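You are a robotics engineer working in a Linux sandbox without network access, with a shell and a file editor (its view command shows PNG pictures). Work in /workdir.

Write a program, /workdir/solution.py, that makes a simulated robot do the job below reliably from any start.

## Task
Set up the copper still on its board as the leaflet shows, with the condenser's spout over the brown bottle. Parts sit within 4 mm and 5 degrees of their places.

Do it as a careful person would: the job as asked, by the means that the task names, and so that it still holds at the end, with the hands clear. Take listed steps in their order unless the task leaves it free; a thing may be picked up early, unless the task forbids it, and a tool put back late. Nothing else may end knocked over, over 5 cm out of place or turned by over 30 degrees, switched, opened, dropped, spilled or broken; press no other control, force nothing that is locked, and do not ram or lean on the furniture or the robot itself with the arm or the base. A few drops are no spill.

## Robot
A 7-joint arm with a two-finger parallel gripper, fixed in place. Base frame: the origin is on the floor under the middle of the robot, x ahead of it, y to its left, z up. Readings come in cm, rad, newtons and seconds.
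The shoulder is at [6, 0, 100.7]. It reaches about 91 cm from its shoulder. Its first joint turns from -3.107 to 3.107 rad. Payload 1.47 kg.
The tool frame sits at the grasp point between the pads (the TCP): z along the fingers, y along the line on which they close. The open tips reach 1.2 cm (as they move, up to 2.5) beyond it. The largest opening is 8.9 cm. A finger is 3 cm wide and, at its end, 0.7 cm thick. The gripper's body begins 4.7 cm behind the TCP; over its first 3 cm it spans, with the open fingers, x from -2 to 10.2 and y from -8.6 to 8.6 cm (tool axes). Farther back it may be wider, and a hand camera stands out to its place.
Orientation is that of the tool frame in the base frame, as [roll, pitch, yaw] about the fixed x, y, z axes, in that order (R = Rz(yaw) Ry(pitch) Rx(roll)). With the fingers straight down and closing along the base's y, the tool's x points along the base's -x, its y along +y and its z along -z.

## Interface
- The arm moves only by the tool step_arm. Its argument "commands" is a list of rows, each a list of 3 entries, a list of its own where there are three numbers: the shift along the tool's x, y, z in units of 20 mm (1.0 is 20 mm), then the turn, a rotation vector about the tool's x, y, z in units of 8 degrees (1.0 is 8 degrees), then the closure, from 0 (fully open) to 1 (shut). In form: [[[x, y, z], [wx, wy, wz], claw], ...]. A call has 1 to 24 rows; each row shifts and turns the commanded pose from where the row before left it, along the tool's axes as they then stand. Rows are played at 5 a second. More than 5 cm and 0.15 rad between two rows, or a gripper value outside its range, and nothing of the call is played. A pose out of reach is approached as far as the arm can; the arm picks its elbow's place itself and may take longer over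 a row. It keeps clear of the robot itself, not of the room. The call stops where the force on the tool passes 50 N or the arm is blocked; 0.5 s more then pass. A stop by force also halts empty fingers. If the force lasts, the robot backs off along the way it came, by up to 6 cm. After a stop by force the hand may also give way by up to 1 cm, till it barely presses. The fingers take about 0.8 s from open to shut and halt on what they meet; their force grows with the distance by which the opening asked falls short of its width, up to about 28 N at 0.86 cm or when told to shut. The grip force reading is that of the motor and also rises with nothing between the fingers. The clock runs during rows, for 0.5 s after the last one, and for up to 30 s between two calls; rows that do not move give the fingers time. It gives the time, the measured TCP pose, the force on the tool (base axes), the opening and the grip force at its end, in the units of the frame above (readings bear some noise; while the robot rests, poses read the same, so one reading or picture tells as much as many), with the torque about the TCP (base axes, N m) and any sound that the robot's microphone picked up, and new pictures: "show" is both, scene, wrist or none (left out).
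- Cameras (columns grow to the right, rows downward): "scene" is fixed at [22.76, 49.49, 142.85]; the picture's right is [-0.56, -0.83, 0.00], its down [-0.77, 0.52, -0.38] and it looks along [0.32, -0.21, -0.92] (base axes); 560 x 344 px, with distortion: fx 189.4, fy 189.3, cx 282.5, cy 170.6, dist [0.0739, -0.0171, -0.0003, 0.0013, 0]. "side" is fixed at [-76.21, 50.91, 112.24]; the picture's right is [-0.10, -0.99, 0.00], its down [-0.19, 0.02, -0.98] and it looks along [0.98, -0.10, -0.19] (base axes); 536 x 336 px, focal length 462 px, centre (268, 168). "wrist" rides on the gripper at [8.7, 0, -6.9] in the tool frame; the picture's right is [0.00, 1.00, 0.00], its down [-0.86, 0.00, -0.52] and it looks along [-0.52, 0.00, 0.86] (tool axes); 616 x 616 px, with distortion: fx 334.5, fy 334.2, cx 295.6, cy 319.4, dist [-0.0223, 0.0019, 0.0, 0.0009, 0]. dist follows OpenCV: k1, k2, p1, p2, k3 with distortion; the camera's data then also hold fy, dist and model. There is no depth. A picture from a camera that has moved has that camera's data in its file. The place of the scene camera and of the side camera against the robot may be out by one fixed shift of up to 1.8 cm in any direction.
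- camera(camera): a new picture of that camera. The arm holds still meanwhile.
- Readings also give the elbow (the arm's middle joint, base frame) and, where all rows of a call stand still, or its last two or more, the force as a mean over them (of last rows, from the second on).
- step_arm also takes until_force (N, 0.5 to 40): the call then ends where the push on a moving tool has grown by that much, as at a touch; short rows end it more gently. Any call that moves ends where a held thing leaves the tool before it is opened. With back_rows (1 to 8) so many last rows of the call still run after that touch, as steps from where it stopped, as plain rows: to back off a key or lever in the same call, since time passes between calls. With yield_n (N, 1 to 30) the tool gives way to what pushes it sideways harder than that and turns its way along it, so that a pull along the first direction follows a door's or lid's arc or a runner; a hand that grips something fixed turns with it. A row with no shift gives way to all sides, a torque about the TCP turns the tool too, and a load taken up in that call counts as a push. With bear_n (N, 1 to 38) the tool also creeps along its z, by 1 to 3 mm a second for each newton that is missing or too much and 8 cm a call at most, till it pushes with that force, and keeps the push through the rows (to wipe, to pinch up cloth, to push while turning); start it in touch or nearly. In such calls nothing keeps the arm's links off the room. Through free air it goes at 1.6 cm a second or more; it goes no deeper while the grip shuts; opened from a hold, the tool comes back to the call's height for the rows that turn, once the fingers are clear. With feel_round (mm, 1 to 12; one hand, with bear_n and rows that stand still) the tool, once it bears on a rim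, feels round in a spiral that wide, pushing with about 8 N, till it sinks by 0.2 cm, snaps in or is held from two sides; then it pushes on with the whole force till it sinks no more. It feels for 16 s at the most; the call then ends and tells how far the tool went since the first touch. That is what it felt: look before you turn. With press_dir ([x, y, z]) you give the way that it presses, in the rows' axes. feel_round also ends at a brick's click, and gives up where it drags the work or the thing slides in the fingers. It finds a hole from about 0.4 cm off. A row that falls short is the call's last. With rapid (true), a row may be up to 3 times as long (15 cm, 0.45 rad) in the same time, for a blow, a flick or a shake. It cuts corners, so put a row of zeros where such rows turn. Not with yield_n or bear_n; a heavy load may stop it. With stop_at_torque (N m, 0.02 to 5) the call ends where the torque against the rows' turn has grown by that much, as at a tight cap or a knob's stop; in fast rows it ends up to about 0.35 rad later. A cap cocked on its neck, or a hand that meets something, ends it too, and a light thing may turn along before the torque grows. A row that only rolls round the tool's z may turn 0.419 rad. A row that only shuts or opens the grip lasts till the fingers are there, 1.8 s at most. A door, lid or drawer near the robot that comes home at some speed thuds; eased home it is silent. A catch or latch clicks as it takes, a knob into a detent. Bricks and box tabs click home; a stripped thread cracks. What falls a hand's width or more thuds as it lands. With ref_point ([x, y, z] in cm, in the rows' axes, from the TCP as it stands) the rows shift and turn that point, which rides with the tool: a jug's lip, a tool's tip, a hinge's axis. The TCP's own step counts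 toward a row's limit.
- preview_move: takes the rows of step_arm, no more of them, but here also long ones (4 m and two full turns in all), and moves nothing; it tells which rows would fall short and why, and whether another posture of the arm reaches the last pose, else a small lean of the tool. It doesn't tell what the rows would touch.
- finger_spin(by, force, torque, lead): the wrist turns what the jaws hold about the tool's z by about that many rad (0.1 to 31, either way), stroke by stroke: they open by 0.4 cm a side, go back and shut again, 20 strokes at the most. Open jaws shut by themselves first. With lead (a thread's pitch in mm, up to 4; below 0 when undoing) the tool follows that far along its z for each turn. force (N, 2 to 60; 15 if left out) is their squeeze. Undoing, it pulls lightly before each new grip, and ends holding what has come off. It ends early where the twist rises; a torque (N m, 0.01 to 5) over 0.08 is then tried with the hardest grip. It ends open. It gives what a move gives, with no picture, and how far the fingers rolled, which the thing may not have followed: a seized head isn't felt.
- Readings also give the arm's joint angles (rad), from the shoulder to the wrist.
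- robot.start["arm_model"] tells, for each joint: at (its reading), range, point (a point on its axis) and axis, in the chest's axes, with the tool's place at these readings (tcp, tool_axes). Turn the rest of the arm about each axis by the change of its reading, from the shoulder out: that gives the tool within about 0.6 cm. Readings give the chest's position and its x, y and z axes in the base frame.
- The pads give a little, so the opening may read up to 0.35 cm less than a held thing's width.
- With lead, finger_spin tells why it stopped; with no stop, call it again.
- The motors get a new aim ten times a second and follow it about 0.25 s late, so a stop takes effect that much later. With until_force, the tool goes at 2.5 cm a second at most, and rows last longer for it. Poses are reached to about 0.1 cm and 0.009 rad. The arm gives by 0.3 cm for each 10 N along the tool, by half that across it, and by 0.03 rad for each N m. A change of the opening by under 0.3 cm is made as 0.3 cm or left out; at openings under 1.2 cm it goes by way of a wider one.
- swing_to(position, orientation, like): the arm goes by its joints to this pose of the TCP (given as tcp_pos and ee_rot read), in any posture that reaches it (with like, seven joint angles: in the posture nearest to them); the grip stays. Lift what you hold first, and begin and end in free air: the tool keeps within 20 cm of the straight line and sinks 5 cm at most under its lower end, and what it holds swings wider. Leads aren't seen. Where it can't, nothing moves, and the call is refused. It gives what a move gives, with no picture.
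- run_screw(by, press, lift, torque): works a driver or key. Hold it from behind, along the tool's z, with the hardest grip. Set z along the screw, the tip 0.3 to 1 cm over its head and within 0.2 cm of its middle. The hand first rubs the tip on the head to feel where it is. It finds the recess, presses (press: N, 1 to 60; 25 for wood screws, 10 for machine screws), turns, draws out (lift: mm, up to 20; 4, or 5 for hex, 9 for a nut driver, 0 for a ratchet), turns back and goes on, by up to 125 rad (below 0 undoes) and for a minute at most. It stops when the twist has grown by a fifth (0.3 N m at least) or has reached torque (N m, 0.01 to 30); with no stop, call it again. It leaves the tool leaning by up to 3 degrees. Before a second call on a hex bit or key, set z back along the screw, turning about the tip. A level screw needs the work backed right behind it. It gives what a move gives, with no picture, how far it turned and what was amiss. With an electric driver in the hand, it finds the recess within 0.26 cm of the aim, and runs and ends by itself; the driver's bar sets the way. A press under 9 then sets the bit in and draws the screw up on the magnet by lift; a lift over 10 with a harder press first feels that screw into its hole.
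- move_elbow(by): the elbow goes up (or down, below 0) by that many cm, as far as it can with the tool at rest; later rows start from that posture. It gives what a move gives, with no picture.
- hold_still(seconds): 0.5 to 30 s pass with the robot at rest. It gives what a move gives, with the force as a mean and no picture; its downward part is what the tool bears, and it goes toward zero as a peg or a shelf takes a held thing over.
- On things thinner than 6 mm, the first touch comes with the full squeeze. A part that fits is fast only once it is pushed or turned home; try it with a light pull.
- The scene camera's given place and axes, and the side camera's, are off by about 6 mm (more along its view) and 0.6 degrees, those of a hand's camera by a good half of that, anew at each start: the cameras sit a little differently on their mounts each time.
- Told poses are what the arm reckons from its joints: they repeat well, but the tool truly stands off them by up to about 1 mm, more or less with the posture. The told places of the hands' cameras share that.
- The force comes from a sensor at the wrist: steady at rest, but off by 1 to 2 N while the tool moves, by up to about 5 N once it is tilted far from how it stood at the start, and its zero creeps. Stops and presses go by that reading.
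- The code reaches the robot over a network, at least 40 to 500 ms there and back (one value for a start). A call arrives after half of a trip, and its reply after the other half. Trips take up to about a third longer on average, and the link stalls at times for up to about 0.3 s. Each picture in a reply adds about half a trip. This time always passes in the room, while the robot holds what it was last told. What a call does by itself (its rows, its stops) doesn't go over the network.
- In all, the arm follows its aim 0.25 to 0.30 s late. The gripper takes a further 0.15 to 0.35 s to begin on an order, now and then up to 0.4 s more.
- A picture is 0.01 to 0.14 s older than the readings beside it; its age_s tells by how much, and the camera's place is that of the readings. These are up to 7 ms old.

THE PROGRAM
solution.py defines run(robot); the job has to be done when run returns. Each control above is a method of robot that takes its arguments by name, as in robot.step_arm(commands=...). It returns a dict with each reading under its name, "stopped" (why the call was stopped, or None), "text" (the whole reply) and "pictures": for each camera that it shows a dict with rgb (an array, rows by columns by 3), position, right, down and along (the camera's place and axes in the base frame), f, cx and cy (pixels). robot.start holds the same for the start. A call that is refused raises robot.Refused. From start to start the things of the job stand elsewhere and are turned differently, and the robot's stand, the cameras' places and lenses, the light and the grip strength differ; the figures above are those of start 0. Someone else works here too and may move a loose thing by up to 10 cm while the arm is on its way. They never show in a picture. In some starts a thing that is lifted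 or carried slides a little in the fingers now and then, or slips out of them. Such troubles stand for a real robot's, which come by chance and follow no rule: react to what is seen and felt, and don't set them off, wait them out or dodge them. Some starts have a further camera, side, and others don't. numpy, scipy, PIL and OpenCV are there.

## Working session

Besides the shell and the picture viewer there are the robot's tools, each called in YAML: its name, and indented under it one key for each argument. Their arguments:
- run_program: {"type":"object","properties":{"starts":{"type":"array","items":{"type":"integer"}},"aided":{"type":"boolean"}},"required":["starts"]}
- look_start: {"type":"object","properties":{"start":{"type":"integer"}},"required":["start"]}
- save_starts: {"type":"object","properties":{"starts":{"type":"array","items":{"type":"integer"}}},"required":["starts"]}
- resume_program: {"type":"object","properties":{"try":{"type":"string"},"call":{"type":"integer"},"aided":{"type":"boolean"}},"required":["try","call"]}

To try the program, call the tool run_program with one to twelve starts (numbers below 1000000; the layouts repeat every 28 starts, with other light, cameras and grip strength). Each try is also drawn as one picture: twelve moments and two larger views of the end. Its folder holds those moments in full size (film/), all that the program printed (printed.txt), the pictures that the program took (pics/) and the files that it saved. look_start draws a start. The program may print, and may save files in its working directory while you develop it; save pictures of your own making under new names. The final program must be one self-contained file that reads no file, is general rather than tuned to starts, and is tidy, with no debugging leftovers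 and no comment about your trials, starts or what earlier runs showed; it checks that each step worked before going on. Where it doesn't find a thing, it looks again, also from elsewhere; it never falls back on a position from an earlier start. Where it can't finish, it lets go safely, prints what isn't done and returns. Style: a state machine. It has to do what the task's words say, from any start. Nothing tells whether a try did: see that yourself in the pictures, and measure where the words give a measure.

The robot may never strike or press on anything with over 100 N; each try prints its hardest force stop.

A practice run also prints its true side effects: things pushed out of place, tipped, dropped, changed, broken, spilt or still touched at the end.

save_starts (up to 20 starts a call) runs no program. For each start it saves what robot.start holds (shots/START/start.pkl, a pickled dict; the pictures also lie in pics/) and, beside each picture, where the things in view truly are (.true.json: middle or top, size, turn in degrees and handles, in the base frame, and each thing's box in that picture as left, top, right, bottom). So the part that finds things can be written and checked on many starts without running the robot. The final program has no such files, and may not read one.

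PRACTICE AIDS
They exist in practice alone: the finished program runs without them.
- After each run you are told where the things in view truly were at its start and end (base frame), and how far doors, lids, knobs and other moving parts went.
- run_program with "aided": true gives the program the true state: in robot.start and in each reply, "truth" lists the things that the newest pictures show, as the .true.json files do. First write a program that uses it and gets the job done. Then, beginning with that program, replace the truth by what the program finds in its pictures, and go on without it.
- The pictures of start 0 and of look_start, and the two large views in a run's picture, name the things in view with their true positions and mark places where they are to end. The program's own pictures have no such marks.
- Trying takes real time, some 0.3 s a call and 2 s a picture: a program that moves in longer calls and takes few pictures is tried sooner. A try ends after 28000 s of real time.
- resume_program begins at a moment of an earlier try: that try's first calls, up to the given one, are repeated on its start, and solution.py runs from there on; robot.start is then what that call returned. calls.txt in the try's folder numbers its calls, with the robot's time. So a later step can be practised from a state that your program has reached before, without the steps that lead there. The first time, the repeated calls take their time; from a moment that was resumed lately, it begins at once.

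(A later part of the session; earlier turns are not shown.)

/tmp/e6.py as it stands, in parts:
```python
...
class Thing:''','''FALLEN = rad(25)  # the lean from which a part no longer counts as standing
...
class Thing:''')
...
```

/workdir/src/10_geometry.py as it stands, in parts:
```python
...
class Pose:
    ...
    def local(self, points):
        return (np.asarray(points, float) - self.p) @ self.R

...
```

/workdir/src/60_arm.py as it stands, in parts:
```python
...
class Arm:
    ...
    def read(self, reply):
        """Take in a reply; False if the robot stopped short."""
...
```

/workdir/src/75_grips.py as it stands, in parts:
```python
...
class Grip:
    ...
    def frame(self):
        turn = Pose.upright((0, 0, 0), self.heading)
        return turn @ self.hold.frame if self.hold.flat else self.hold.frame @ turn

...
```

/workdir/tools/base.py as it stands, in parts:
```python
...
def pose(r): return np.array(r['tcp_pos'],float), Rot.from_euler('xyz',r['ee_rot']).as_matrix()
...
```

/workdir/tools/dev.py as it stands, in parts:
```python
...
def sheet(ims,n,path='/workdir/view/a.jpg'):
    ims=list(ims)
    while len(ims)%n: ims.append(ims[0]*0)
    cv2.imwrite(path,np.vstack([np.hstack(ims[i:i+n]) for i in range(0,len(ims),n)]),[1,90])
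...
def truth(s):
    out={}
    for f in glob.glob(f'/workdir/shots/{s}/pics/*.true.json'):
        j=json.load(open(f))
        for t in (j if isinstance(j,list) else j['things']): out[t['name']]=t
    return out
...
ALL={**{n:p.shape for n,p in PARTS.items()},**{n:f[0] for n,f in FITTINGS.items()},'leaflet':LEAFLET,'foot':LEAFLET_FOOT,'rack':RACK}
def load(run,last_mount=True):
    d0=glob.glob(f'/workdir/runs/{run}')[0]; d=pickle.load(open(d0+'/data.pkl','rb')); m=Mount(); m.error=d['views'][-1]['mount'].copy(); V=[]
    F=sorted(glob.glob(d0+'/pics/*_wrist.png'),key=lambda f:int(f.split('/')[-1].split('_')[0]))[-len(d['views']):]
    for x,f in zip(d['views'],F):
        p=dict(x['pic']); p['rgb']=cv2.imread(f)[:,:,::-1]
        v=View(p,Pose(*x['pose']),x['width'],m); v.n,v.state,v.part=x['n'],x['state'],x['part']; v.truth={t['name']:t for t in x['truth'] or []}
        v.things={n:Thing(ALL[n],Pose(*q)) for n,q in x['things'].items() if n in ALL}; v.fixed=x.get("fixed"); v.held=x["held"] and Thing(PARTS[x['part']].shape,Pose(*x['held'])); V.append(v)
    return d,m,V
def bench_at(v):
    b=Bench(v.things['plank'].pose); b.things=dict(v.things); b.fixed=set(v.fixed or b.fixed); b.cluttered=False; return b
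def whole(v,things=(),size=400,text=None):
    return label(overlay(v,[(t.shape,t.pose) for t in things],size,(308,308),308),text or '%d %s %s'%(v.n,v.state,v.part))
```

```bash
cd /workdir; cat src/80_job.py src/90_run.py
```

```text
# ---------------------------------------------------------------------------
# The job
# ---------------------------------------------------------------------------

# Where to look for the board from: turns of the arm about its shoulder, round after round.
LOOKOUTS = rad([[-5, 25, 55], [70, 40, 10], [-20, -45, -70], [85, 110, 135]])
# Where to look for the parts: x and y in the board's frame, the hand's heading against the board, its tilt.
SURVEYS = ([(-8, -24, -60, 30), (-4, -24, 20, 20), (-12, 0, 0, 15), (-2, 0, 70, 30),
            (6, 22, 50, 35), (-8, 24, -30, 20), (4, 12, -50, 30)],
           [(10, 26, 0, 40), (-10, 26, 60, 20), (-12, 10, -60, 20), (0, -4, 0, 40),
            (-12, -10, 60, 20), (0, -18, -30, 40), (-8, -30, -20, 10)])
# Sideways shifts (cm) with which to try again where a part lands on a rim.
NUDGES = [vec(0, 0, 0)] + [level(angle, size) for size in (0.15, 0.3) for angle in rad([0, 180, 90, 270])]
TOUCH, PUSH = 4.0, 7.0  # N
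SEATED = 0.35
TWISTED = 0.3  # the upper arm's roll from which the elbow is set upright again


class Job:
    """A state machine: each state is a method that does one step, checks it and returns the next state."""

    def __init__(self, robot):
        self.arm = Arm(robot)
        self.kin = self.arm.kin
        self.bench = None
        self.part = self.grip = self.goal = None  # what is being moved, how, and where to
        self.parking = False  # whether the goal is only a spot on the table
        self.held = None  # the thing in the fingers, in the tool frame
        self.taken = None  # that thing's pose in the tool frame, and the hand's pose, as the fingers shut
        self.misses = []  # hand poses at which they didn't get hold
        self.unsure = False  # whether the part was let go higher than expected
        self.views = []
        self.lost = []  # where parts were last seen
        self.vetted = {}  # parts, as they stood, that will still be within reach at their turn
        self.tries = Counter()
        self.problem = None

    def run(self):
        state = self.find_board
        while state:
            try:
                state = state()
            except Exception as error:
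                state = self.fail(f"{type(error).__name__} in {state.__name__}: {error}")

    # Helpers

    def again(self, what, limit):
        """Count a try; False once there have been too many."""
        self.tries[what] += 1
        return self.tries[what] <= limit

    def fail(self, problem):
        self.problem = self.problem or problem
        return self.give_up if self.again("give up", 3) else self.report

    def lose(self, names):
        """Forget where these parts are, and with them all that stood on them."""
        bench, names = self.bench, set(names)
        for name, part in PARTS.items():
            if name in names or (name in bench.fixed and names.intersection(bench.bases(part))):
                names.add(name)
                bench.fixed.discard(name)
                self.lost.append(bench.things.pop(name).centre)
        self.bench.shaken |= names
        return self.look_again

    def planner(self):
        balls = laden_balls(self.arm.width, self.held) if self.held else hand_balls(self.arm.opening)
        return Planner(self.kin, balls, self.bench.obstacles())

    def go(self, *goals):
        """Go to the first of the goals to which there is a free way; False if the hand didn't get there."""
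        arm, planner = self.arm, self.planner()
        height = self.bench.table + (0 if self.held else COIL.height + 2)  # an empty hand passes over the parts
        ways = (planner.route(arm.aim, goal, margin, height) for margin in (2.0, 0.8) for goal in goals)
        way = next(filter(None, ways), [])
        for stop in way:
            if abs(arm.joints[2]) > TWISTED and planner.may_swing(arm.joints, arm.aim):
                arm.swing(arm.aim)
            if not self.intact() or not arm.travel(stop):
                return False
        return bool(way)

    def look_at(self, target, distance, heading, tilt):
        """A list with a picture of the target, empty if the hand finds no place to take it from."""
        return [self.arm.look()] if self.go(*self.planner().vantages(target, distance, heading, tilt)[:4]) else []

    def look_round(self, target, distance):
        bearing = self.kin.azimuth(target)
        return sum((self.look_at(target, distance, bearing + rad(turn), rad(tilt))
                    for turn, tilt in ((-70, 5), (0, 45), (70, 5))), [])

    def vanished(self, views):
        """The parts that the views don't show; one that was in its place gets a closer look first."""
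        bench = self.bench
        return [name for name in bench.gone(PARTS, views)
                if name not in bench.fixed or bench.gone([name], self.look_round(bench.things[name].centre, 27))]

    def finder(self, bench, part):
        return GripFinder(self.kin, part, bench.obstacles(part.name), self.misses)

    def standoff(self, hand):
        """The pose from which the hand comes in to the part, or to which it leaves."""
        pose = self.bench.things[self.part.name].pose
        return backed(hand, STANDOFF, self.finder(self.bench, self.part).descents([hand], self.grip.hold, pose)[1][0])

    def held_thing(self, hand):
        return Thing(self.held.shape, hand @ self.held.pose)

    def intact(self):
        """False if the fingers have lost what they held."""
        return not self.held or self.grip.hold.fills(self.arm.width, 0.6)

    def gauge(self, view):
        """Note it if the view shows that the part has slid or swung in the fingers."""
        (pose, then), hand, others = self.taken, view.tool, self.bench.others()
        downs = [-UP, -hand.R @ then.R[2]] if angle_between(hand.R[2], then.R[2]) > rad(15) else [-UP]
        loose = self.part.name in self.bench.shaken and self.part.shape is not DIAL
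        fit = slid(Thing(self.part.shape, hand @ pose), view, downs, others, loose)
        unmoved = refine(self.held_thing(hand), [view], UNMOVED, others)
        if clarity(fit, [view], others) > 1.3 * clarity(unmoved, [view], others):
            self.held = Thing(fit.shape, hand.inverse() @ fit.pose)

    def seated_hand(self):
        """The hand's pose when what it holds is at its goal."""
        place = self.goal if self.parking else self.bench.place(self.part)
        if not self.parking and not self.part.shape.keyed:
            place = Pose.upright(place.p, self.goal.yaw)
        return place @ self.held.pose.inverse()

    # Finding things

    def find_board(self):
        arm, kin = self.arm, self.kin
        if not self.again("board", len(LOOKOUTS)):
            return self.fail("the board is nowhere to be seen")
        high = kin.shoulder[2] + 17
        arm.travel(arm.aim.shifted(UP * max(high - arm.aim.p[2], 0)))
        turns = LOOKOUTS[self.tries["board"] - 1]
        for turn in sorted(turns, reverse=bool(kin.azimuth(arm.aim.p) > turns[1])):
            arm.swing(hand_pose(kin.around(turn, 44, high), turn, rad(31)))
            self.views.append(arm.look())
        height = table_height(calibrate(arm.mount, self.views))
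        frame = height and find_board(self.views, height, kin.around(turns[1], 45, 0))
        if not frame:
            return self.find_board
        self.bench = Bench(frame)
        return self.survey

    def survey(self):
        bench, first = self.bench, not self.tries["survey"]
        stops = SURVEYS[self.tries["survey"] % len(SURVEYS)]
        self.tries["survey"] += 1
        bench.cluttered, views = True, []
        if (bench.frame.local(self.arm.aim.p)[1] > 0) != (stops[0][1] > 0):
            stops = stops[::-1]
        for x, y, heading, tilt in stops:
            views += self.look_at(bench.frame((x, y, 3)), 34, bench.frame.yaw + rad(heading), rad(tilt))
        if first:
            calibrate(self.arm.mount, self.views + views)
            bench.measure_fixtures(self.views + views)
        self.views = views
        return self.identify

    def look_again(self):
        """Look round the places where parts were last seen."""
        bench, places = self.bench, self.lost
        if not self.again("lost", 15):
            return self.fail("parts keep getting lost")
        self.go(Planner(self.kin, hand_balls(OPEN), bench.obstacles()).hover(self.arm.aim, 0))
        self.arm.grip(OPEN)
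        bench.cluttered, self.lost, self.views = True, [], []
        for i, place in enumerate(places):
            if all(norm((place - other)[:2]) > 8 for other in places[:i]):
                self.views += self.look_round(place * [1, 1, 0] + UP * (bench.table + 4), 32)
        gone = self.vanished(self.views)
        if gone:
            self.lose(gone)
            self.lost = []
        return self.identify

    def identify(self):
        """Find the missing parts in the last pictures, and look closely at the doubtful ones."""
        bench, seen = self.bench, []
        for part, thing in bench.search(self.views):
            if part.name not in bench.things and len(seen) < 4 and all(norm(thing.centre - p) > 3 for p in seen):
                seen.append(thing.centre)
                bench.search(self.look_round(thing.centre, 25), LIKELY, thing.centre)
        if bench.missing() and self.again(("missing", bench.missing()[0].name), 2):
            return self.survey
        bench.cluttered, self.views = False, []
        return self.choose

    # Deciding

    def way_to_place(self, bench, name):
        part = PARTS[name]
        return self.finder(bench, part).best_handling(bench.things[name].pose, [bench.place(part)], part.shape.keyed)

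    def way_to_park(self, bench, name):
        """The best way to stand a part on a free spot or, if it has fallen awkwardly, to lay it there."""
        part, pose, robot = PARTS[name], bench.things[name].pose, self.kin.shoulder

        def way_to_stand(start, room):
            return self.finder(room, part).best_handling(start, room.stands(part, robot), part.shape is PIPE)

        stand = way_to_stand(pose, bench)
        if pose.lean < FALLEN or stand and (stand.cost < HARD or self.tries["laid", name]):
            return stand
        future, berths = bench.at_turn_of(name), bench.berths(part, pose, robot)
        berths = list(itertools.islice((berth for berth in berths if way_to_stand(berth, future)), 3)) or berths
        lay = self.finder(bench, part).best_handling(pose, berths, part.shape.keyed)
        if stand or lay:
            return lay if lay and not (stand and stand.cost < lay.cost + 2) else stand
        return self.finder(bench, part).best_handling(pose, bench.shifts(part, pose, robot), part.shape.keyed)

    def rescue(self):
        """A handling that moves a part away before the growing still shuts it in, or None."""
        bench = self.bench
        for name in bench.loose()[1:]:
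            thing = bench.things.get(name)
            if thing and self.vetted.get(name) is not thing and bench.things["plank"].distance(thing.centre, 9) < 9:
                later = self.way_to_place(bench.at_turn_of(name), name)
                if later and later.cost < HARD:
                    self.vetted[name] = thing
                    continue
                now = self.way_to_park(bench, name)
                if now and not (later and later.cost < now.cost + 1) and self.again(("rescue", name), 6):
                    return now
        return None

    def make_room(self, name):
        """A handling that parks the part for a new grip, or else a neighbour that is in the hand's way."""
        bench = self.bench
        found, centre = self.way_to_park(bench, name), bench.things[name].centre
        neighbours = [other for other in bench.loose() if other != name and other in bench.things]
        for other in sorted(neighbours, key=lambda other: norm(bench.things[other].centre - centre))[:3]:
            aside = not found and self.way_to_park(bench, other)
            if aside and self.way_to_park(bench.with_part(other, aside.goal), name):
                return aside
        return found

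    def choose(self):
        bench = self.bench
        if self.problem:
            return self.give_up
        if not bench.loose():
            return self.inspect
        part = PARTS[bench.loose()[0]]
        if part.name not in bench.things:
            return self.fail(f"the {part.name} is nowhere to be seen")
        if bench.in_place(part, rad(2.5 if self.tries[part.name] < 3 else 4)):
            bench.fixed.add(part.name)
            return self.choose
        rescue = self.rescue()
        if not rescue and not self.again(part.name, 12):
            return self.fail(f"the {part.name} doesn't get to its place")
        lying = bench.things[part.name].fallen and part.shape is not DIAL
        burden = bench.burden(part.name)
        direct = None if rescue or lying or burden else self.way_to_place(bench, part.name)
        handling = rescue or direct or self.make_room(burden or part.name)
        if not handling:
            return self.fail(f"the hand has no room to take the {part.name}")
        self.part, self.grip, self.goal, self.parking = handling.part, handling.grip, handling.goal, not direct
        return self.approach

    # Moving a part

    def approach(self):
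        """Come near in two steps, and see each time that the part and its neighbours are where they were."""
        arm, bench, name = self.arm, self.bench, self.part.name
        thing, arm.opening = bench.things[name], self.grip.hold.opening
        heading, tilt, _ = hand_angles(thing.pose @ self.grip.hand)
        views = self.look_at(thing.centre, 27, heading + rad(30), max(tilt, rad(10)))
        if name in self.bench.shaken:
            views += self.look_at(thing.centre, 22, heading - rad(60), rad(40))
        gone = bench.gone(bench.loose(), views[-1:])
        if gone:
            return self.lose(gone)
        if name in self.bench.shaken and views:
            bench.things[name] = bench.relocated(name, views) or thing
            if angle_between(bench.things[name].pose.axis, thing.pose.axis) > rad(7) and self.again(("askew", name), 3):
                return self.choose
        if not self.go(self.standoff(bench.things[name].pose @ self.grip.hand)):
            return self.lose([name])
        self.views = views + [arm.look()]
        gone = bench.gone(bench.loose(), self.views[-1:])
        if gone or not self.confirm():
            return self.lose(gone or [name])
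        pose = bench.things[name].pose
        cramped = np.isinf(self.finder(bench, self.part).descents([pose @ self.grip.hand], self.grip.hold, pose)[0][0])
        return self.choose if cramped and self.again(("cramped", name), 2) else self.reach

    def confirm(self):
        """False if the newest view shows that the part isn't where it was; else all the views refine its pose."""
        bench, name = self.bench, self.part.name
        hidden = share_in_sight(bench.things[name], self.views[-1], bench.others(name)) < 0.2
        fit = (hidden or bench.refitted(name, self.views[-1:])) and bench.refitted(name, self.views)
        bench.things[name] = fit or bench.things[name]
        return bool(fit)

    def reach(self):
        """Bring the open fingers round the part."""
        arm = self.arm
        hand = self.bench.things[self.part.name].pose @ self.grip.hand
        outside = self.standoff(hand)
        if arm.travel(outside) and (arm.creep(hand, 0.4, TOUCH) or arm.pose.near(hand, 0.4, 0.05)):
            self.views.append(arm.look())
            if self.confirm():
                return self.grasp
        self.misses.append(hand)
        arm.travel(outside, 1.5)
        return self.lose([self.part.name])

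    def grasp(self):
        arm, hold, name = self.arm, self.grip.hold, self.part.name
        arm.grip(hold.width + 0.5)
        arm.grip(hold.width - 1.1)
        if not hold.fills(arm.width, 0.45):
            self.misses.append(arm.aim)
            arm.grip(hold.opening)
            arm.travel(self.standoff(arm.aim), 1.5)
            return self.lose([name])
        pose = arm.pose.inverse() @ self.bench.things.pop(name).pose
        middle, axis = (pose @ self.grip.frame)(UP * (hold.low + hold.high) / 2), (pose @ self.grip.frame).axis
        pose = pose.turned(turn_onto(axis, axis * [1, 0, 1]), middle)  # the pads square and centre it
        self.held = Thing(self.part.shape, pose.shifted(vec(0, -middle[1], 0)))
        self.taken, self.unsure, self.tries["carry"] = (self.held.pose, arm.pose), False, 0
        return self.lift

    def lift(self):
        """Raise the part straight up till it is clear of what it stood on or in."""
        arm, planner = self.arm, self.planner()
        poses = [arm.aim.shifted(UP * rise) for rise in np.arange(0.8, self.part.depth + 1.7, 0.4)]
        gaps = np.minimum(planner.rate(poses)[0], 0.7)
        arm.creep(poses[int(np.argmax(gaps > gaps.max() - 0.05))], 0.4, 20)
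        return self.dropped if not self.intact() else self.put_down if self.parking else self.carry

    def dropped(self):
        self.lost.append(self.held_thing(self.arm.pose).centre)
        self.bench.shaken.add(self.part.name)
        self.held, self.tries["laid", self.part.name] = None, 0
        self.arm.grip(self.grip.hold.opening)
        return self.look_again

    def peeks(self, view, side):
        """Poses to one side of the part's place from which its base shows past it, the best first."""
        bench, planner = self.bench, self.planner()
        hover = planner.hover(self.seated_hand(), self.part.depth + 2)
        heading = hand_angles(hover)[0]
        poses = [hover.shifted(level(heading, -back) + level(heading + np.pi / 2, side * aside) + UP * up)
                 for back in (-3, 1, 5, 9) for aside in (3, 7) for up in (0, 4)]
        poses = [pose for pose, gap in zip(poses, planner.rate(poses, 0.3)[0]) if gap > 1.2]

        def worth(pose):
            shares = [share_in_sight(bench.things[name], view.imagined(pose), bench.others(name) + [self.held_thing(pose)])
                      for name in bench.bases(self.part)]
            return min(shares) - 0.02 * norm(pose.p - hover.p)
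        return sorted(poses, key=worth, reverse=True)

    def carry(self):
        """Bring the part near its place, and take a picture of it and its base from either side."""
        if not self.again("carry", 2):
            return self.set_aside
        views = []
        for side in (-1, 1):
            arrived = self.go(*self.peeks(self.views[-1], side)[:3])
            if not self.intact():
                return self.dropped
            if arrived:
                views.append(self.arm.look())
        if not views:
            return self.carry
        self.views = views
        return self.align

    def align(self):
        """Measure how the part sits in the fingers and where its base stands."""
        bench = self.bench
        self.gauge(self.views[-1])
        views = [view.without(self.held_thing(view.tool)) for view in self.views]
        for name in bench.bases(self.part):
            fit = bench.refitted(name, views)
            if not fit:
                return self.carry
            bench.things[name] = fit
        return self.seat

    def seat(self):
        """Lower the part onto its base."""
        if self.go(self.planner().hover(self.seated_hand(), self.part.depth + 2)) and self.insert():
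            return self.release
        return self.carry if self.intact() else self.dropped

    def insert(self):
        """Lower the part till it bears, with nudges if it lands on a rim. True if it has gone in by its depth."""
        arm, depth = self.arm, self.part.depth
        for count, nudge in enumerate(NUDGES):
            aim = self.seated_hand().shifted(nudge)
            if arm.travel(aim.shifted(UP * (depth + (0.5 if count else 1.2))), 1.2) and self.intact():
                arm.creep(aim.shifted(UP * -0.6), 0.12, PUSH)
            if not self.intact():
                return False
            if self.proud() > SEATED and count % 4 == 0:
                self.gauge(arm.look())
            self.unsure = abs(self.proud()) > SEATED
            if self.proud() < np.clip(depth - 1, SEATED, 1.2):
                return True
            arm.creep(arm.aim.shifted(UP * 0.6), 0.3, 20)
        arm.travel(self.seated_hand().shifted(UP * (depth + 2)), 1.2)
        return False

    def proud(self):
        """How much higher the part is than its goal."""
        return self.arm.pose.p[2] - self.seated_hand().p[2]

    def set_aside(self):
        """Choose a spot on the table for the part in the fingers."""
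        bench, part, robot = self.bench, self.part, self.kin.shoulder
        if not self.again("set aside", 12):
            return self.fail(f"the {part.name} can't be put down")
        spots = bench.stands(part, robot) + bench.berths(part, self.held_thing(self.arm.aim).pose, robot)
        for spot in spots[self.tries["put down", part.name] % len(spots):]:
            spins = HEADINGS[:1 if part.shape is PIPE or part.shape.keyed and spot.lean > FALLEN else None]
            goals = [spot @ Pose.upright((0, 0, 0), spin) for spin in spins]
            hands = [goal @ self.held.pose.inverse() for goal in goals]
            costs = self.finder(bench, part).descents(hands, self.grip.hold, spot)[0]
            costs += [0.005 * self.planner().effort(self.arm.aim, hand) if level_enough(hand) else np.inf for hand in hands]
            if np.isfinite(costs.min()):
                self.goal, self.parking = goals[costs.argmin()], True
                return self.put_down
        return self.fail(f"there is no room for the {part.name}")

    def put_down(self):
        """Lower the part onto the table, or into the rack."""
        arm, bench, name = self.arm, self.bench, self.part.name
        racked = name in RACKED and self.goal.lean < FALLEN
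        if self.go(self.planner().hover(self.seated_hand(), 2 + racked * self.part.depth)) and self.intact():
            view = arm.look()
            self.gauge(view)
            if racked:
                rack = bench.refitted("rack", [view.without(self.held_thing(view.tool))]) or bench.things["rack"]
                self.goal, bench.things["rack"] = rack.pose @ bench.things["rack"].pose.inverse() @ self.goal, rack
                if self.insert():
                    return self.release
            elif arm.travel(self.seated_hand().shifted(UP * 1.5), 1.2):
                arm.creep(self.seated_hand().shifted(UP * -1.0), 0.12, TOUCH)
                if self.intact() and self.proud() < 1.2:
                    self.tries["laid", name] = int(self.goal.lean > FALLEN)
                    return self.release
        self.tries["put down", name] += 1
        return self.set_aside if self.intact() else self.dropped

    def release(self):
        arm = self.arm
        self.bench.things[self.part.name] = self.held_thing(self.seated_hand())
        self.held = None
        arm.grip(self.grip.hold.opening)
        arm.travel(self.standoff(arm.aim), 1.5)
        return self.check

    def check(self):
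        """See that the part stands where it was put; if that is in doubt, see from all sides how it stands."""
        bench, name = self.bench, self.part.name
        thing, views = bench.things[name], [self.arm.look()]
        fit = bench.refitted(name, views)
        if not fit or not fit.pose.near(thing.pose, 0.35, 0.05) or self.unsure or self.part.shape is CUP:
            fit = bench.relocated(name, views + self.look_round(thing.centre, 24))
        if not fit:
            return self.lose([name])
        bench.things[name] = fit
        if fit.upright and self.part.shape is not DIAL:
            bench.shaken.discard(name)
        if self.part.shape is COIL and not self.parking:  # it may have turned the cup
            bench.things["cup"] = bench.refitted("cup", views) or bench.things["cup"]
            if not bench.in_place(PARTS["cup"]):
                bench.fixed.discard("cup")
        return self.choose

    # Ending

    def inspect(self):
        """Look the whole still over."""
        gone = self.vanished(self.look_round(self.bench.frame((0, 1, 16)), 36))
        return self.lose(gone) if gone else self.withdraw

    def give_up(self):
        if self.held and self.tries["give up"] == 1:
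            return self.set_aside
        if self.held:
            self.arm.creep(self.arm.aim.shifted(UP * (self.bench.table - self.arm.aim.p[2])), 0.4, TOUCH)
            self.held = None
            self.arm.grip(self.grip.hold.opening)
        return self.withdraw if self.bench else self.report

    def withdraw(self):
        kin = self.kin
        azimuth = kin.azimuth(self.bench.frame.p)
        self.go(hand_pose(kin.around(azimuth, 34, kin.shoulder[2] + 15), azimuth, rad(10)))
        return self.report

    def report(self):
        if self.problem:
            print(f"Not in place: {', '.join(self.bench.loose() if self.bench else PARTS)}. Reason: {self.problem}.")
        else:
            print("The still is set up.")
        return None


def run(robot):
    Job(robot).run()
```

```bash
cd /workdir; ls runs | tail -20; cat tools/brief.py tools/dev.py tools/devtail.py tools/ed.py; cat /tmp/d22.py
```

```text
026_start19
026_start21
026_start22
026_start23
026_start24
026_start25
026_start26
026_start27
027_start0
027_start1
027_start2
027_start20
027_start3
027_start9
028_start1
028_start3
028_start32
028_start33
028_start35
028_start40
import sys,glob,re
normal={('find_board','survey'),('survey','identify'),('choose','approach'),('choose','choose'),('choose','inspect'),('approach','reach'),('reach','grasp'),('grasp','lift'),('lift','carry'),('carry','align'),('align','seat'),('seat','release'),('release','check'),('check','choose'),('inspect','withdraw'),('withdraw','report'),('report','None'),('dropped','look_again'),('carry','dropped'),('look_again','identify'),('lift','put_down'),('put_down','release')}
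mx=int(sys.argv[2]) if len(sys.argv)>2 else 14
for d in sorted(glob.glob('/workdir/runs/%s*'%sys.argv[1]),key=lambda d:int(d.split('start')[-1])):
    L=open(d+'/log.txt').read().split('\n'); out=[]; part=''; touches=[]; sw=0; last=0; end=''
    for l in L:
        m=re.match(r'\s*(\d+)\s+(\d+)s (\w+)\s+cpu\s+\S+ -> (\w+) ?(.*)',l)
        if m:
            if m[3]=='choose' and m[4]=='approach': part=m[5].split(' ')[0]
            if m[3]=='seat' and len(touches)>1: out.append('   %s touches %s'%(part,' '.join(touches)))
            if m[3]=='seat': touches=[]
            slow=m[3]=='check' and int(m[1])-last>1 and part!='cup'
            if ((m[3],m[4]) not in normal and m[5]!='missing [] fallen []') or 'refit' in m[5] or 'PARK' in m[5] or slow: out.append('%s %s %s>%s %s'%(m[1],part,m[3],m[4],m[5].split(' | ')[0][:110]))
            last=int(m[1]); end=m[2]
        elif ' swing [' in l: sw+=1
        elif 'until 7' in l and 'left the' not in l: touches.append(re.search(r'foot (\S+)',l)[1])
        elif l.startswith(('Traceback','  File "solution.py", line 21','  File "solution.py", line 22')) or (l.startswith('    ') and not l.startswith('    #') and 'REFUSED' not in l): pass
        elif l.strip(): out.append(re.sub(r'mean force[^/]*|stopped in row \d+: |;? ?the commanded pose[^/]*|step_arm |until None ','',l.strip())[:150])
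    print('==',d.split('/')[-1],'calls',last,'t',end,'swings',sw,open(d+'/printed.txt').read().strip()[:150]); out and print(*out[:mx],sep='\n')
import glob, pickle, sys, os, time, json
import numpy as np
np.set_printoptions(precision=2,suppress=True,linewidth=170)
for _f in sorted(glob.glob('/workdir/src/[0-8]*.py')): exec(compile(open(_f).read(),_f,'exec'))
def views1():
    m=Mount(); m.error=np.load('/workdir/tools/corr1.npy'); V=[]
    for f in sorted(glob.glob('/workdir/runs/006_start1/v_*.pkl'))+sorted(glob.glob('/workdir/runs/005_start1/v_*.pkl')):
        d=pickle.load(open(f,'rb')); w=[6.69,4.41,2.2,0][len(V)-24] if d['tag']=='claw' else 8.87
        v=View(d['pic'],Pose(d['pos'],Rotation.from_euler('xyz',d['rot']).as_matrix()),w,m); v.tag=d['tag']; V.append(v)
    return V
def overlay(v,things,size=300,centre=None,half=None,col=(0,255,0),gamma=0.8):
    P=[v.project(p(s.contour(p.local(v.pose.p))[0])) for s,p in things]; A=np.vstack(P) if P else np.zeros((1,2))
    c=(A.max(0)+A.min(0))/2 if centre is None else np.array(centre,float); h=max(np.ptp(A,axis=0).max()/2*1.15+4,12) if half is None else half
    k=size/(2*h); M=np.array([[-k,0,size/2+k*c[0]],[0,-k,size/2+k*c[1]]])
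    im=cv2.warpAffine(v.rgb[:,:,::-1].copy(),M,(size,size),flags=cv2.INTER_CUBIC); im=(255*(im/255.)**gamma).astype(np.uint8)
    for q in P:
        for u,ok in zip(q@M[:,:2].T+M[:,2],v.shows(q)):
            if abs(u).max()<5000: cv2.circle(im,tuple((u*16).round().astype(int).tolist()),14,col if ok else (0,0,255),-1,cv2.LINE_AA,4)
    return im
def sheet(ims,n,path='/workdir/view/a.jpg'):
    ims=list(ims)
    while len(ims)%n: ims.append(ims[0]*0)
    cv2.imwrite(path,np.vstack([np.hstack(ims[i:i+n]) for i in range(0,len(ims),n)]),[1,90])
def label(im,t):
    cv2.putText(im,str(t),(3,14),0,0.45,(0,0,0),3); cv2.putText(im,str(t),(3,14),0,0.45,(0,255,255),1); return im
def truth(s):
    out={}
    for f in glob.glob(f'/workdir/shots/{s}/pics/*.true.json'):
        j=json.load(open(f))
        for t in (j if isinstance(j,list) else j['things']): out[t['name']]=t
    return out
def table_frame(s):
    "pose of start-1-like table frame in the base frame of start s"
    t=truth(s)['swan neck pipe']
    yaw=rad(t['yaw']+90); c=np.array(t['centre'],float)
    R=rotation(UP*yaw)
    t1=truth(1)['swan neck pipe']
    return Pose(c-R@np.array(t1['centre']),R)
def survey(s,cal=True,aim=False):
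    f=sorted(glob.glob(f'/workdir/runs/00[89]_start{s}/data.pkl'))[-1]; d=pickle.load(open(f,'rb')); m=Mount(); V=[]
    c=f'/workdir/tools/mount{s}.npy'
    if cal and os.path.exists(c): m.error=np.load(c)
    for x in d['views']:
        v=View(x['pic'],Pose(*x['pose']),x['width'],m); v.tag=x['tag']
        if aim: v.told=Pose(*x['aim'])@Pose(*x['pose']).inverse()@v.told; v.update()
        V.append(v)
    return m,V
STARTS=[0,2,3,5,8,11,17,20,23,25,27]
NAMES={'spirit burner':BURNER,'receiver bottle':BOTTLE,'stove ring':STOVE,'copper pot':POT,'herb sieve':SIEVE,'herb column':COLUMN,'onion head':HEAD,'condenser cup':CUP,'cooling coil':COIL,'swan neck pipe':PIPE,'dial thermometer':DIAL}
def true_pose(t):
    n=t['name']; yaw=rad(t['yaw']); c=np.array(t['centre'],float); c[2]=t['foot_top_z'][0]
    if n=='condenser cup': c-=level(yaw,2.05)
    if n=='swan neck pipe': c-=level(yaw,5.8)
    return Pose.upright(c,yaw)
def true_things(s):
    T=truth(s); out={n:Thing(sh,true_pose(T[n])) for n,sh in NAMES.items()}
    out['board']=Thing(BOARD,table_frame(s)@Pose((48.3,-0.44,73))); out['rack']=Thing(RACK,out['swan neck pipe'].pose)
    return out
TRUE=dict(zip(PARTS,NAMES))
ALL={**{n:p.shape for n,p in PARTS.items()},**{n:f[0] for n,f in FITTINGS.items()},'leaflet':LEAFLET,'foot':LEAFLET_FOOT,'rack':RACK}
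def load(run,last_mount=True):
    d0=glob.glob(f'/workdir/runs/{run}')[0]; d=pickle.load(open(d0+'/data.pkl','rb')); m=Mount(); m.error=d['views'][-1]['mount'].copy(); V=[]
    F=sorted(glob.glob(d0+'/pics/*_wrist.png'),key=lambda f:int(f.split('/')[-1].split('_')[0]))[-len(d['views']):]
    for x,f in zip(d['views'],F):
        p=dict(x['pic']); p['rgb']=cv2.imread(f)[:,:,::-1]
        v=View(p,Pose(*x['pose']),x['width'],m); v.n,v.state,v.part=x['n'],x['state'],x['part']; v.truth={t['name']:t for t in x['truth'] or []}
        v.things={n:Thing(ALL[n],Pose(*q)) for n,q in x['things'].items() if n in ALL}; v.fixed=x.get("fixed"); v.held=x["held"] and Thing(PARTS[x['part']].shape,Pose(*x['held'])); V.append(v)
    return d,m,V
def bench_at(v):
    b=Bench(v.things['plank'].pose); b.things=dict(v.things); b.fixed=set(v.fixed or b.fixed); b.cluttered=False; return b
def whole(v,things=(),size=400,text=None):
    return label(overlay(v,[(t.shape,t.pose) for t in things],size,(308,308),308),text or '%d %s %s'%(v.n,v.state,v.part))


# ---- development recorder (not part of the program)
import pickle, time, traceback
np.set_printoptions(precision=2, suppress=True, linewidth=200)
TRUE = dict(zip(PARTS, ['spirit burner','receiver bottle','stove ring','copper pot','herb sieve','herb column','onion head','condenser cup','cooling coil','swan neck pipe','dial thermometer']))
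LOG = open('log.txt', 'w'); REC = dict(views=[], calls=[], truth={}); CUR = dict(state='', job=None)
def log(*a): print(*a, file=LOG, flush=True)
def true_foot(name):
    t = REC['truth'].get(TRUE.get(name))
    if not t: return None
    c = vec(*t['centre']); c[2] = t['foot_top_z'][0]
    return c - level(rad(t['yaw']), {'cup': 2.05, 'pipe': 5.8}.get(name, 0)), t.get('tilt'), t['yaw']
class Recorder:
    def __init__(self, robot): self.robot, self.start, self.Refused, self.n, self.t = robot, robot.start, robot.Refused, 0, 0; self.note(robot.start); self.plan()
    def plan(self):
        rng = np.random.default_rng(int(np.asarray(self.start['pictures']['wrist']['rgb']).sum()) + SEED)
        names = [n for n in DROPS if n in PARTS] + list(rng.permutation(list(PARTS))[:sum(n == 'any' for n in DROPS)])
        self.drops = {n: int(rng.integers(0, 7)) for n in names}
    def note(self, r):
        self.t = r.get('time_s', self.t)
        for t in r.get('truth') or []: REC['truth'][t['name']] = t
    def __getattr__(self, name):
        def call(**k):
            job = CUR['job']; forced = False
            if name == 'step_arm' and job and job.held and CUR['state'] == 'carry' and job.part.name in self.drops and len(k['commands']) > 3:
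                rows = k['commands']; at = self.drops[job.part.name]
                if at >= len(rows) - 1: self.drops[job.part.name] = max(at - len(rows), 0)
                else:
                    del self.drops[job.part.name]; forced = True
                    k['commands'] = rows[:at] + [[a, b, max(1 - job.grip.hold.opening / OPEN, 0)] for a, b, c in rows[at:at + 3]] + [[[0, 0, 0], [0, 0, 0], max(1 - job.grip.hold.opening / OPEN, 0)]] * 3
            try: r = getattr(self.robot, name)(**k)
            except self.Refused as e: log('    REFUSED', name, str(e)[:200]); raise
            self.n += 1; self.note(r); job = CUR['job']
            if forced: r['stopped'] = 'forced'; r['text'] += '\nFORCED DROP %s left the tool' % job.part.name
            if name == 'camera':
                p = dict(r['pictures']['wrist']); p['rgb'] = None
                REC['views'].append(dict(n=self.n, pic=p, state=CUR['state'], part=job.part and job.part.name, pose=(job.arm.pose.p, job.arm.pose.R), width=job.arm.width, truth=r.get('truth'), held=job.held and (job.held.pose.p, job.held.pose.R), things=dump(job), fixed=job.bench and set(job.bench.fixed), mount=job.arm.mount.error.copy()))
                return r
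            P = Pose(r['tcp_pos'], Rotation.from_euler('xyz', r['ee_rot']).as_matrix()); A = Pose(k['position'], Rotation.from_euler('xyz', k['orientation']).as_matrix()) if name == 'swing_to' else job.arm.aim
            extra = [l for l in r['text'].split('\n') if not l.startswith(('time_s', 'tcp_pos', 'ee_rot', 'wrist_force', 'torque', 'grip_', 'joint', 'elbow', 'chest')) and l.strip()]
            REC['calls'].append(dict(n=self.n, name=name, state=CUR['state'], pose=(P.p, P.R), aim=(A.p, A.R), joints=r['joint angles'], force=r['wrist_force'], width=r['grip_width'], stopped=r['stopped'], extra=extra, until=k.get('until_force'), rows=len(k.get('commands', [])), held=bool(job.held)))
            off = not P.near(A, 0.35, 0.035)
            if r.get('stopped') or off or any(w in r['text'] for w in ('thud', 'click', 'sound')):
                log('    #%d %s' % (self.n, name), 'until', k.get('until_force'), 'off', P.p - A.p, 'F', np.array(r['wrist_force']), 'w', r['grip_width'], 'foot %.2f' % ((P @ job.held.pose).p[2] - job.bench.frame.p[2]) if job.held else '', '|', ' / '.join(extra).replace('the force on the tool changed by as much as was asked', 'touch')[:150])
            if name == 'swing_to' and CUR['state'] != 'find_board': log('    #%d swing' % self.n, job.arm.joints[:3], '->', np.array(r['joint angles'][:3]))
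            return r
        return call
def dump(job): return {n: (t.pose.p, t.pose.R) for n, t in job.bench.things.items()} if job.bench else {}
def traced(name):
    f = getattr(Job, name)
    def g(self):
        CUR['state'] = name; t = time.process_time(); before = self.held
        try: nxt = f(self)
        except Exception: log(traceback.format_exc()); raise
        x = ''
        def err(n, pose):
            tf = true_foot(n)
            return '%s lean %.0f %s' % (n, np.degrees(pose.lean), '' if tf is None else 'err %s tilt %s yaw %.0f' % (pose.p - tf[0], tf[1], np.degrees(wrap(pose.yaw - rad(tf[2])))))
        p = self.part and self.part.name
        if name == 'identify': x = 'missing %s fallen %s' % ([q.name for q in self.bench.missing()], [(n, round(np.degrees(t.pose.lean))) for n, t in self.bench.things.items() if n in PARTS and t.pose.lean > .05])
        if name == 'choose' and nxt == self.approach: x = '%s %sh%d t%.0f hand %s' % (p, 'PARK>%.0f ' % np.degrees(self.goal.lean) * self.parking, self.part.holds.index(self.grip.hold), np.degrees(self.grip.pinch.tilt), np.degrees(hand_angles(self.bench.things[p].pose @ self.grip.hand)).round())
        if name in ('approach', 'reach', 'check') and p in self.bench.things: x = err(p, self.bench.things[p].pose) + ' at %s' % self.bench.frame.local(self.bench.things[p].pose.p)
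        if name == 'grasp': x = 'w %.2f' % self.arm.width
        if name in ('align', 'seat') and self.held and before is not self.held: x = 'refit %s ' % (self.held.pose.p - before.pose.p)
        if name == 'align' and self.held: x += err(p, self.arm.pose @ self.held.pose) + ' '.join(' | ' + err(n, self.bench.things[n].pose) for n in self.bench.bases(self.part) if n in self.bench.things)
        if name == 'seat' and self.held: x += 'off %s' % (self.arm.pose.p - self.seated_hand().p)
        if nxt == self.look_again: x += ' missing %s' % [q.name for q in self.bench.missing()]
        if nxt == self.give_up: x += ' ' + self.problem
        log('%4d %5.0fs %-9s cpu %4.1f -> %s %s' % (self.arm.robot.n, self.arm.robot.t, name, time.process_time() - t, nxt and nxt.__name__, x))
        return nxt
    g.__name__ = name; setattr(Job, name, g)
for _n in STATES: hasattr(Job, _n) and traced(_n)
def run(robot):
    job = CUR['job'] = Job(Recorder(robot))
    try: job.run()
    finally:
        REC['start'] = {k: v for k, v in robot.start.items() if k != 'pictures'}; REC['things'] = dump(job); pickle.dump(REC, open('data.pkl', 'wb'))
def sub(f,a,b):
    s=open(f).read(); assert s.count(a)==1,(f,a,s.count(a)); open(f,'w').write(s.replace(a,b))
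def between(f,a,b,new):
    s=open(f).read(); i=s.index(a); j=s.index(b,i) if b else len(s); open(f,'w').write(s[:i]+new+s[j:])
exec(open('/workdir/tools/dev.py').read())
d,m,V=load('027_start1')
def mk(v):
    b=bench_at(v); job=Job.__new__(Job); job.kin=Kinematics(d['start']); job.bench=b; job.tries=Counter(); job.misses=[]; return job,b
v=V[-1]; job,b=mk(v); b.things={n:Thing(ALL[n],Pose(*q)) for n,q in d['things'].items()}
part=PARTS['bottle']; robot=job.kin.shoulder
aside=job.way_to_park(b,'coil'); print('aside',aside and (b.frame.local(aside.goal.p),aside.cost))
print('spots coil',[b.frame.local(s)[:2].round() for s in b.free_spots(PARTS['coil'],robot)[:13:4]])
if aside:
    b2=b.with_part('coil',aside.goal); pose=b2.things['bottle'].pose
    print('spots bottle',[b.frame.local(s)[:2].round() for s in b2.free_spots(part,robot)[:13:4]])
    grips=[g for hold in part.holds for tilt in ALL_TILTS for g in grips_on(hold,tilt,True)]
    print(len(job.finder(b2,part).usable(grips,pose)))
    for name,places in (('berths',b2.berths(part,pose,robot)),('shifts',b2.shifts(part,pose,robot))):
        h=job.finder(b2,part).best_handling(pose,places,False); print(name,len(places),h and h.cost)
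g=[g for g in job.finder(b.with_part('coil',Pose((0,0,0))),part).usable([g for hold in part.holds for tilt in ALL_TILTS for g in grips_on(hold,tilt,True)],b.things['bottle'].pose)][0]
H=b.things['bottle'].pose@g.hand; pl=Planner(job.kin,hand_balls(g.hold.opening),b.obstacles('bottle')); names=[n for n in b.things if n!='bottle']+['table','surr']
print({n:round(float(x),2) for n,x in zip(names,pl.assess([H])[0][:,0]) if x<2})
```

```bash
cd /workdir; d=$(ls -d runs/028*32*); ls $d; cat $d/printed.txt | head -50; cat $d/log.txt | cut -c1-220 | head -80
```

```text
calls.txt
data.pkl
film
film.png
log.txt
pics
printed.txt
solution.py
Not in place: burner, bottle, stove, pot, sieve, column, head, cup, coil, pipe, thermometer. Reason: the hand has no room to take the burner.
   7     8s find_board cpu  4.1 -> survey 
    #9 swing [ 0.   -0.79  0.7 ] -> [ 0.8  -0.57  0.04]
    #14 swing [ 1.39 -0.4  -0.93] -> [ 0.35 -0.22 -0.01]
    #17 swing [ 0.51 -0.72  0.48] -> [ 1.06 -0.63  0.03]
    #20 swing [ 1.32 -0.13 -0.49] -> [ 0.8  -0.12  0.01]
    #25 swing [1.02 0.1  0.62] -> [1.44 0.08 0.19]
  27    44s survey    cpu  9.6 -> identify 
  27    44s identify  cpu 14.7 -> choose missing [] fallen []
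  27    44s choose    cpu  3.0 -> approach burner h0 t-15 hand [ 45. -15.  -0.]
  32    79s approach  cpu  1.2 -> reach burner lean 0 err [-0.02  0.02 -0.02] tilt 0 yaw -34 at [-8.96  6.27  0.  ]
  35    84s reach     cpu  0.3 -> grasp burner lean 0 err [-0.02  0.01 -0.02] tilt 0 yaw -34 at [-8.97  6.26  0.  ]
  37    87s grasp     cpu  0.0 -> lift w 4.75
  38    89s lift      cpu  0.0 -> carry 
    #40 step_arm until None off [-0.03  0.02 -0.05] F [ 0.6  0.1 -0.2] w 6.45 foot 8.30 | mean force: [0.59, 0.14, -0.13] / FORCED DROP burner left the tool
  40    93s carry     cpu  0.4 -> dropped 
  41    94s dropped   cpu  0.0 -> look_again  missing ['burner']
    #48 swing [ 1.41 -0.5  -0.38] -> [ 1.03 -0.47  0.02]
  50   110s look_again cpu  2.8 -> identify 
  50   110s identify  cpu  7.2 -> survey missing ['burner'] fallen []
    #59 swing [ 1.35 -0.64 -0.41] -> [ 0.92 -0.6   0.02]
    #62 swing [ 1.28 -0.6  -0.62] -> [ 0.53 -0.47 -0.  ]
    #65 swing [ 0.06 -0.66  0.68] -> [ 0.73 -0.52  0.02]
  67   148s survey    cpu  2.4 -> identify 
  67   148s identify  cpu  7.4 -> survey missing ['burner'] fallen []
    #68 swing [ 0.79 -0.39 -0.45] -> [ 0.28 -0.34  0.  ]
    #71 swing [ 0.13 -0.7   0.62] -> [ 0.79 -0.55  0.03]
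    #74 swing [ 1.37 -0.39 -0.93] -> [ 0.34 -0.22 -0.  ]
    #77 swing [ 0.5  -0.73  0.49] -> [ 1.06 -0.64  0.02]
    #80 swing [ 1.33 -0.14 -0.5 ] -> [ 0.79 -0.12  0.02]
    #85 swing [1.01 0.1  0.64] -> [1.56 0.08 0.06]
  87   186s survey    cpu  1.9 -> identify 
    #92 swing [ 1.42 -0.14 -0.6 ] -> [ 0.82 -0.12  0.  ]
  94   204s identify  cpu 14.6 -> choose missing [] fallen [('burner', 164)]
  94   204s choose    cpu 25.1 -> give_up  the hand has no room to take the burner
  94   204s give_up   cpu  0.0 -> withdraw 
  95   237s withdraw  cpu  0.2 -> report 
  95   237s report    cpu  0.0 -> None 
```

```bash
cd /workdir; cat > /tmp/d23.py <<'E'
exec(open('/workdir/tools/dev.py').read())
d,m,V=load('028_start32')
things={n:Thing(ALL[n],Pose(*q)) for n,q in d['things'].items()}
b=bench_at(V[-1]); b.things=things
print(b.frame.local(things['burner'].centre), b.frame.local(things['burner'].pose.p), b.frame.local(things['leaflet'].pose.p), [V[-1].truth.get('spirit burner')])
ims=[whole(v,[things['burner']],420) for v in V[-6:]]
sheet(ims,3)
E
python /tmp/d23.py
```

```text
[ 5.39 -2.83  3.18] [ 5.89 -3.13  5.22] [  6.85 -10.98  -0.05] [{'name': 'spirit burner', 'centre': [40.3, 43.6, 76.3], 'size': [4.9, 4.9, 4.3], 'yaw': 15.0, 'tilt': 135, 'foot_top_z': [72.8, 79.8]}]
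```

View /workdir/view/a.jpg

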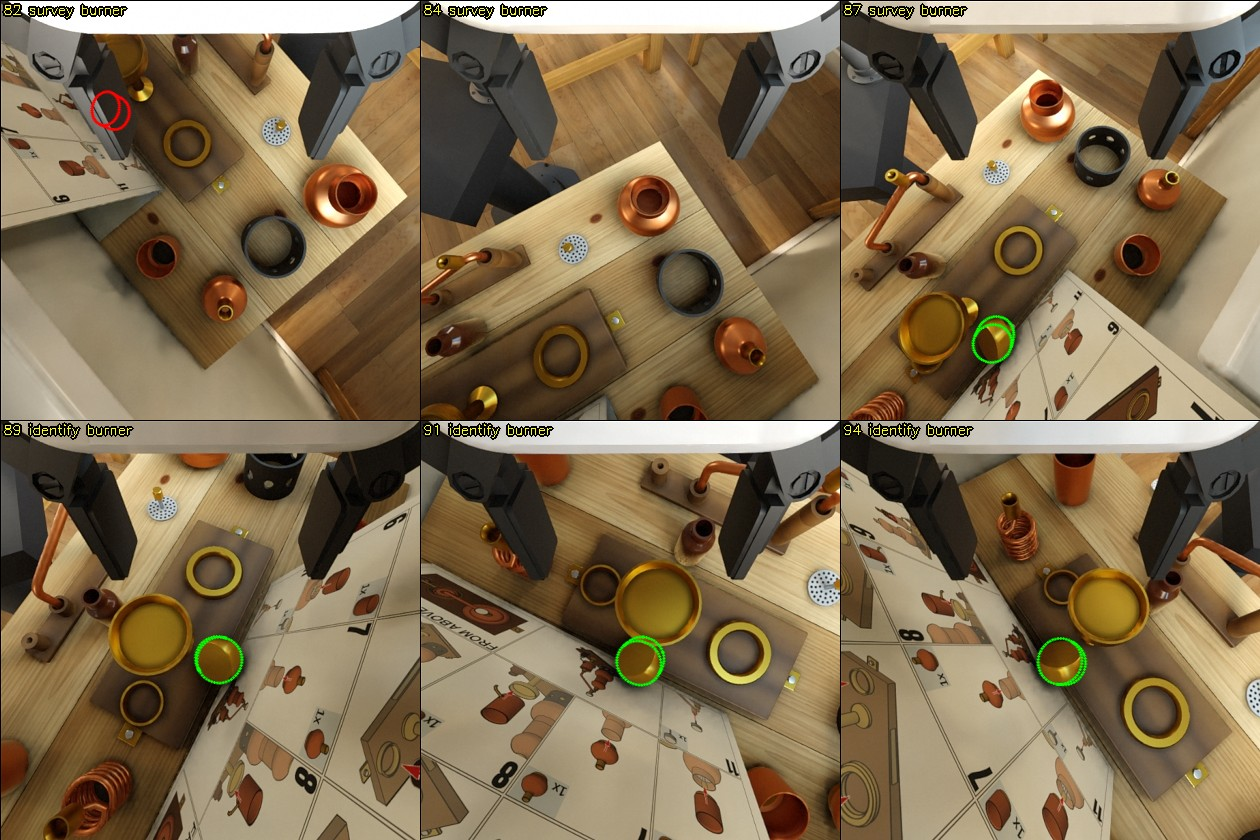

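```bash
cd /workdir; for s in 33 40 3; do echo == $s; grep -n -B6 -A8 "reach .*look_again" runs/028_start$s/log.txt | grep -v swing | cut -c1-230; done
```

```text
== 33
38-  90   204s seat      cpu  0.4 -> release off [0.   0.02 0.01]
39-  92   208s release   cpu  0.0 -> check 
40-  93   208s check     cpu  0.2 -> choose stove lean 0 err [ 0.11 -0.03 -0.04] tilt 0 yaw 90 at [0.04 7.26 1.6 ]
41-  93   208s choose    cpu  0.0 -> choose 
42-  93   208s choose    cpu  0.5 -> approach pot h0 t10 hand [65. 10. -0.]
43-  98   217s approach  cpu  1.4 -> reach pot lean 0 err [ 0.08 -0.02 -0.04] tilt 0 yaw -98 at [-13.35  28.71   0.  ]
44: 102   226s reach     cpu  0.3 -> look_again  missing ['pot']
45- 110   240s look_again cpu  2.6 -> identify 
46- 110   240s identify  cpu  7.3 -> choose missing [] fallen []
47- 110   240s choose    cpu  0.6 -> approach pot h0 t10 hand [65. 10. -0.]
49- 117   264s approach  cpu  3.3 -> reach pot lean 0 err [ 0.01  0.02 -0.04] tilt 0 yaw -95 at [-5.37 24.61  0.  ]
50- 120   271s reach     cpu  0.4 -> grasp pot lean 0 err [ 0.02 -0.   -0.04] tilt 0 yaw -95 at [-5.39 24.59  0.  ]
51- 122   274s grasp     cpu  0.0 -> lift w 5.48
52- 123   276s lift      cpu  0.0 -> carry 
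== 40
58- 124   246s seat      cpu  0.4 -> release off [ 0.04  0.08 -0.  ]
59- 126   249s release   cpu  0.0 -> check 
60- 127   249s check     cpu  0.2 -> choose stove lean 0 err [ 0.01  0.08 -0.  ] tilt 0 yaw 86 at [0.   7.28 1.6 ]
61- 127   249s choose    cpu  0.0 -> choose 
62- 127   249s choose    cpu  0.6 -> approach pot h0 t10 hand [65. 10. -0.]
63- 132   256s approach  cpu  1.1 -> reach pot lean 0 err [-0.    0.09 -0.  ] tilt 0 yaw 88 at [-12.83  27.29   0.  ]
64: 136   264s reach     cpu  0.3 -> look_again  missing ['pot']
66- 145   278s look_again cpu  2.2 -> identify 
67- 145   278s identify  cpu  4.2 -> choose missing [] fallen []
68- 145   278s choose    cpu  0.5 -> approach pot h0 t10 hand [65. 10. -0.]
71- 153   299s approach  cpu  2.9 -> reach pot lean 0 err [ 0.05  0.09 -0.  ] tilt 0 yaw 94 at [-6.36 28.33  0.  ]
72- 156   305s reach     cpu  0.4 -> grasp pot lean 0 err [ 0.03  0.07 -0.  ] tilt 0 yaw 94 at [-6.39 28.32  0.  ]
== 3
176- 379   837s choose    cpu  7.3 -> approach thermometer PARK>90 h5 t80 hand [167.  -9.  10.]
181- 393   885s approach  cpu  2.0 -> reach thermometer lean 95 err [-1.83  0.37  2.09] tilt 92 yaw 107 at [-10.07   1.47   1.82]
182: 397   895s reach     cpu  0.2 -> look_again  missing ['thermometer']
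185- 409   922s look_again cpu  2.0 -> identify 
189- 418   943s identify  cpu  8.5 -> choose missing [] fallen [('thermometer', 91)]
190- 418   943s choose    cpu  7.1 -> approach thermometer PARK>90 h5 t-80 hand [-13.   9. -10.]
```

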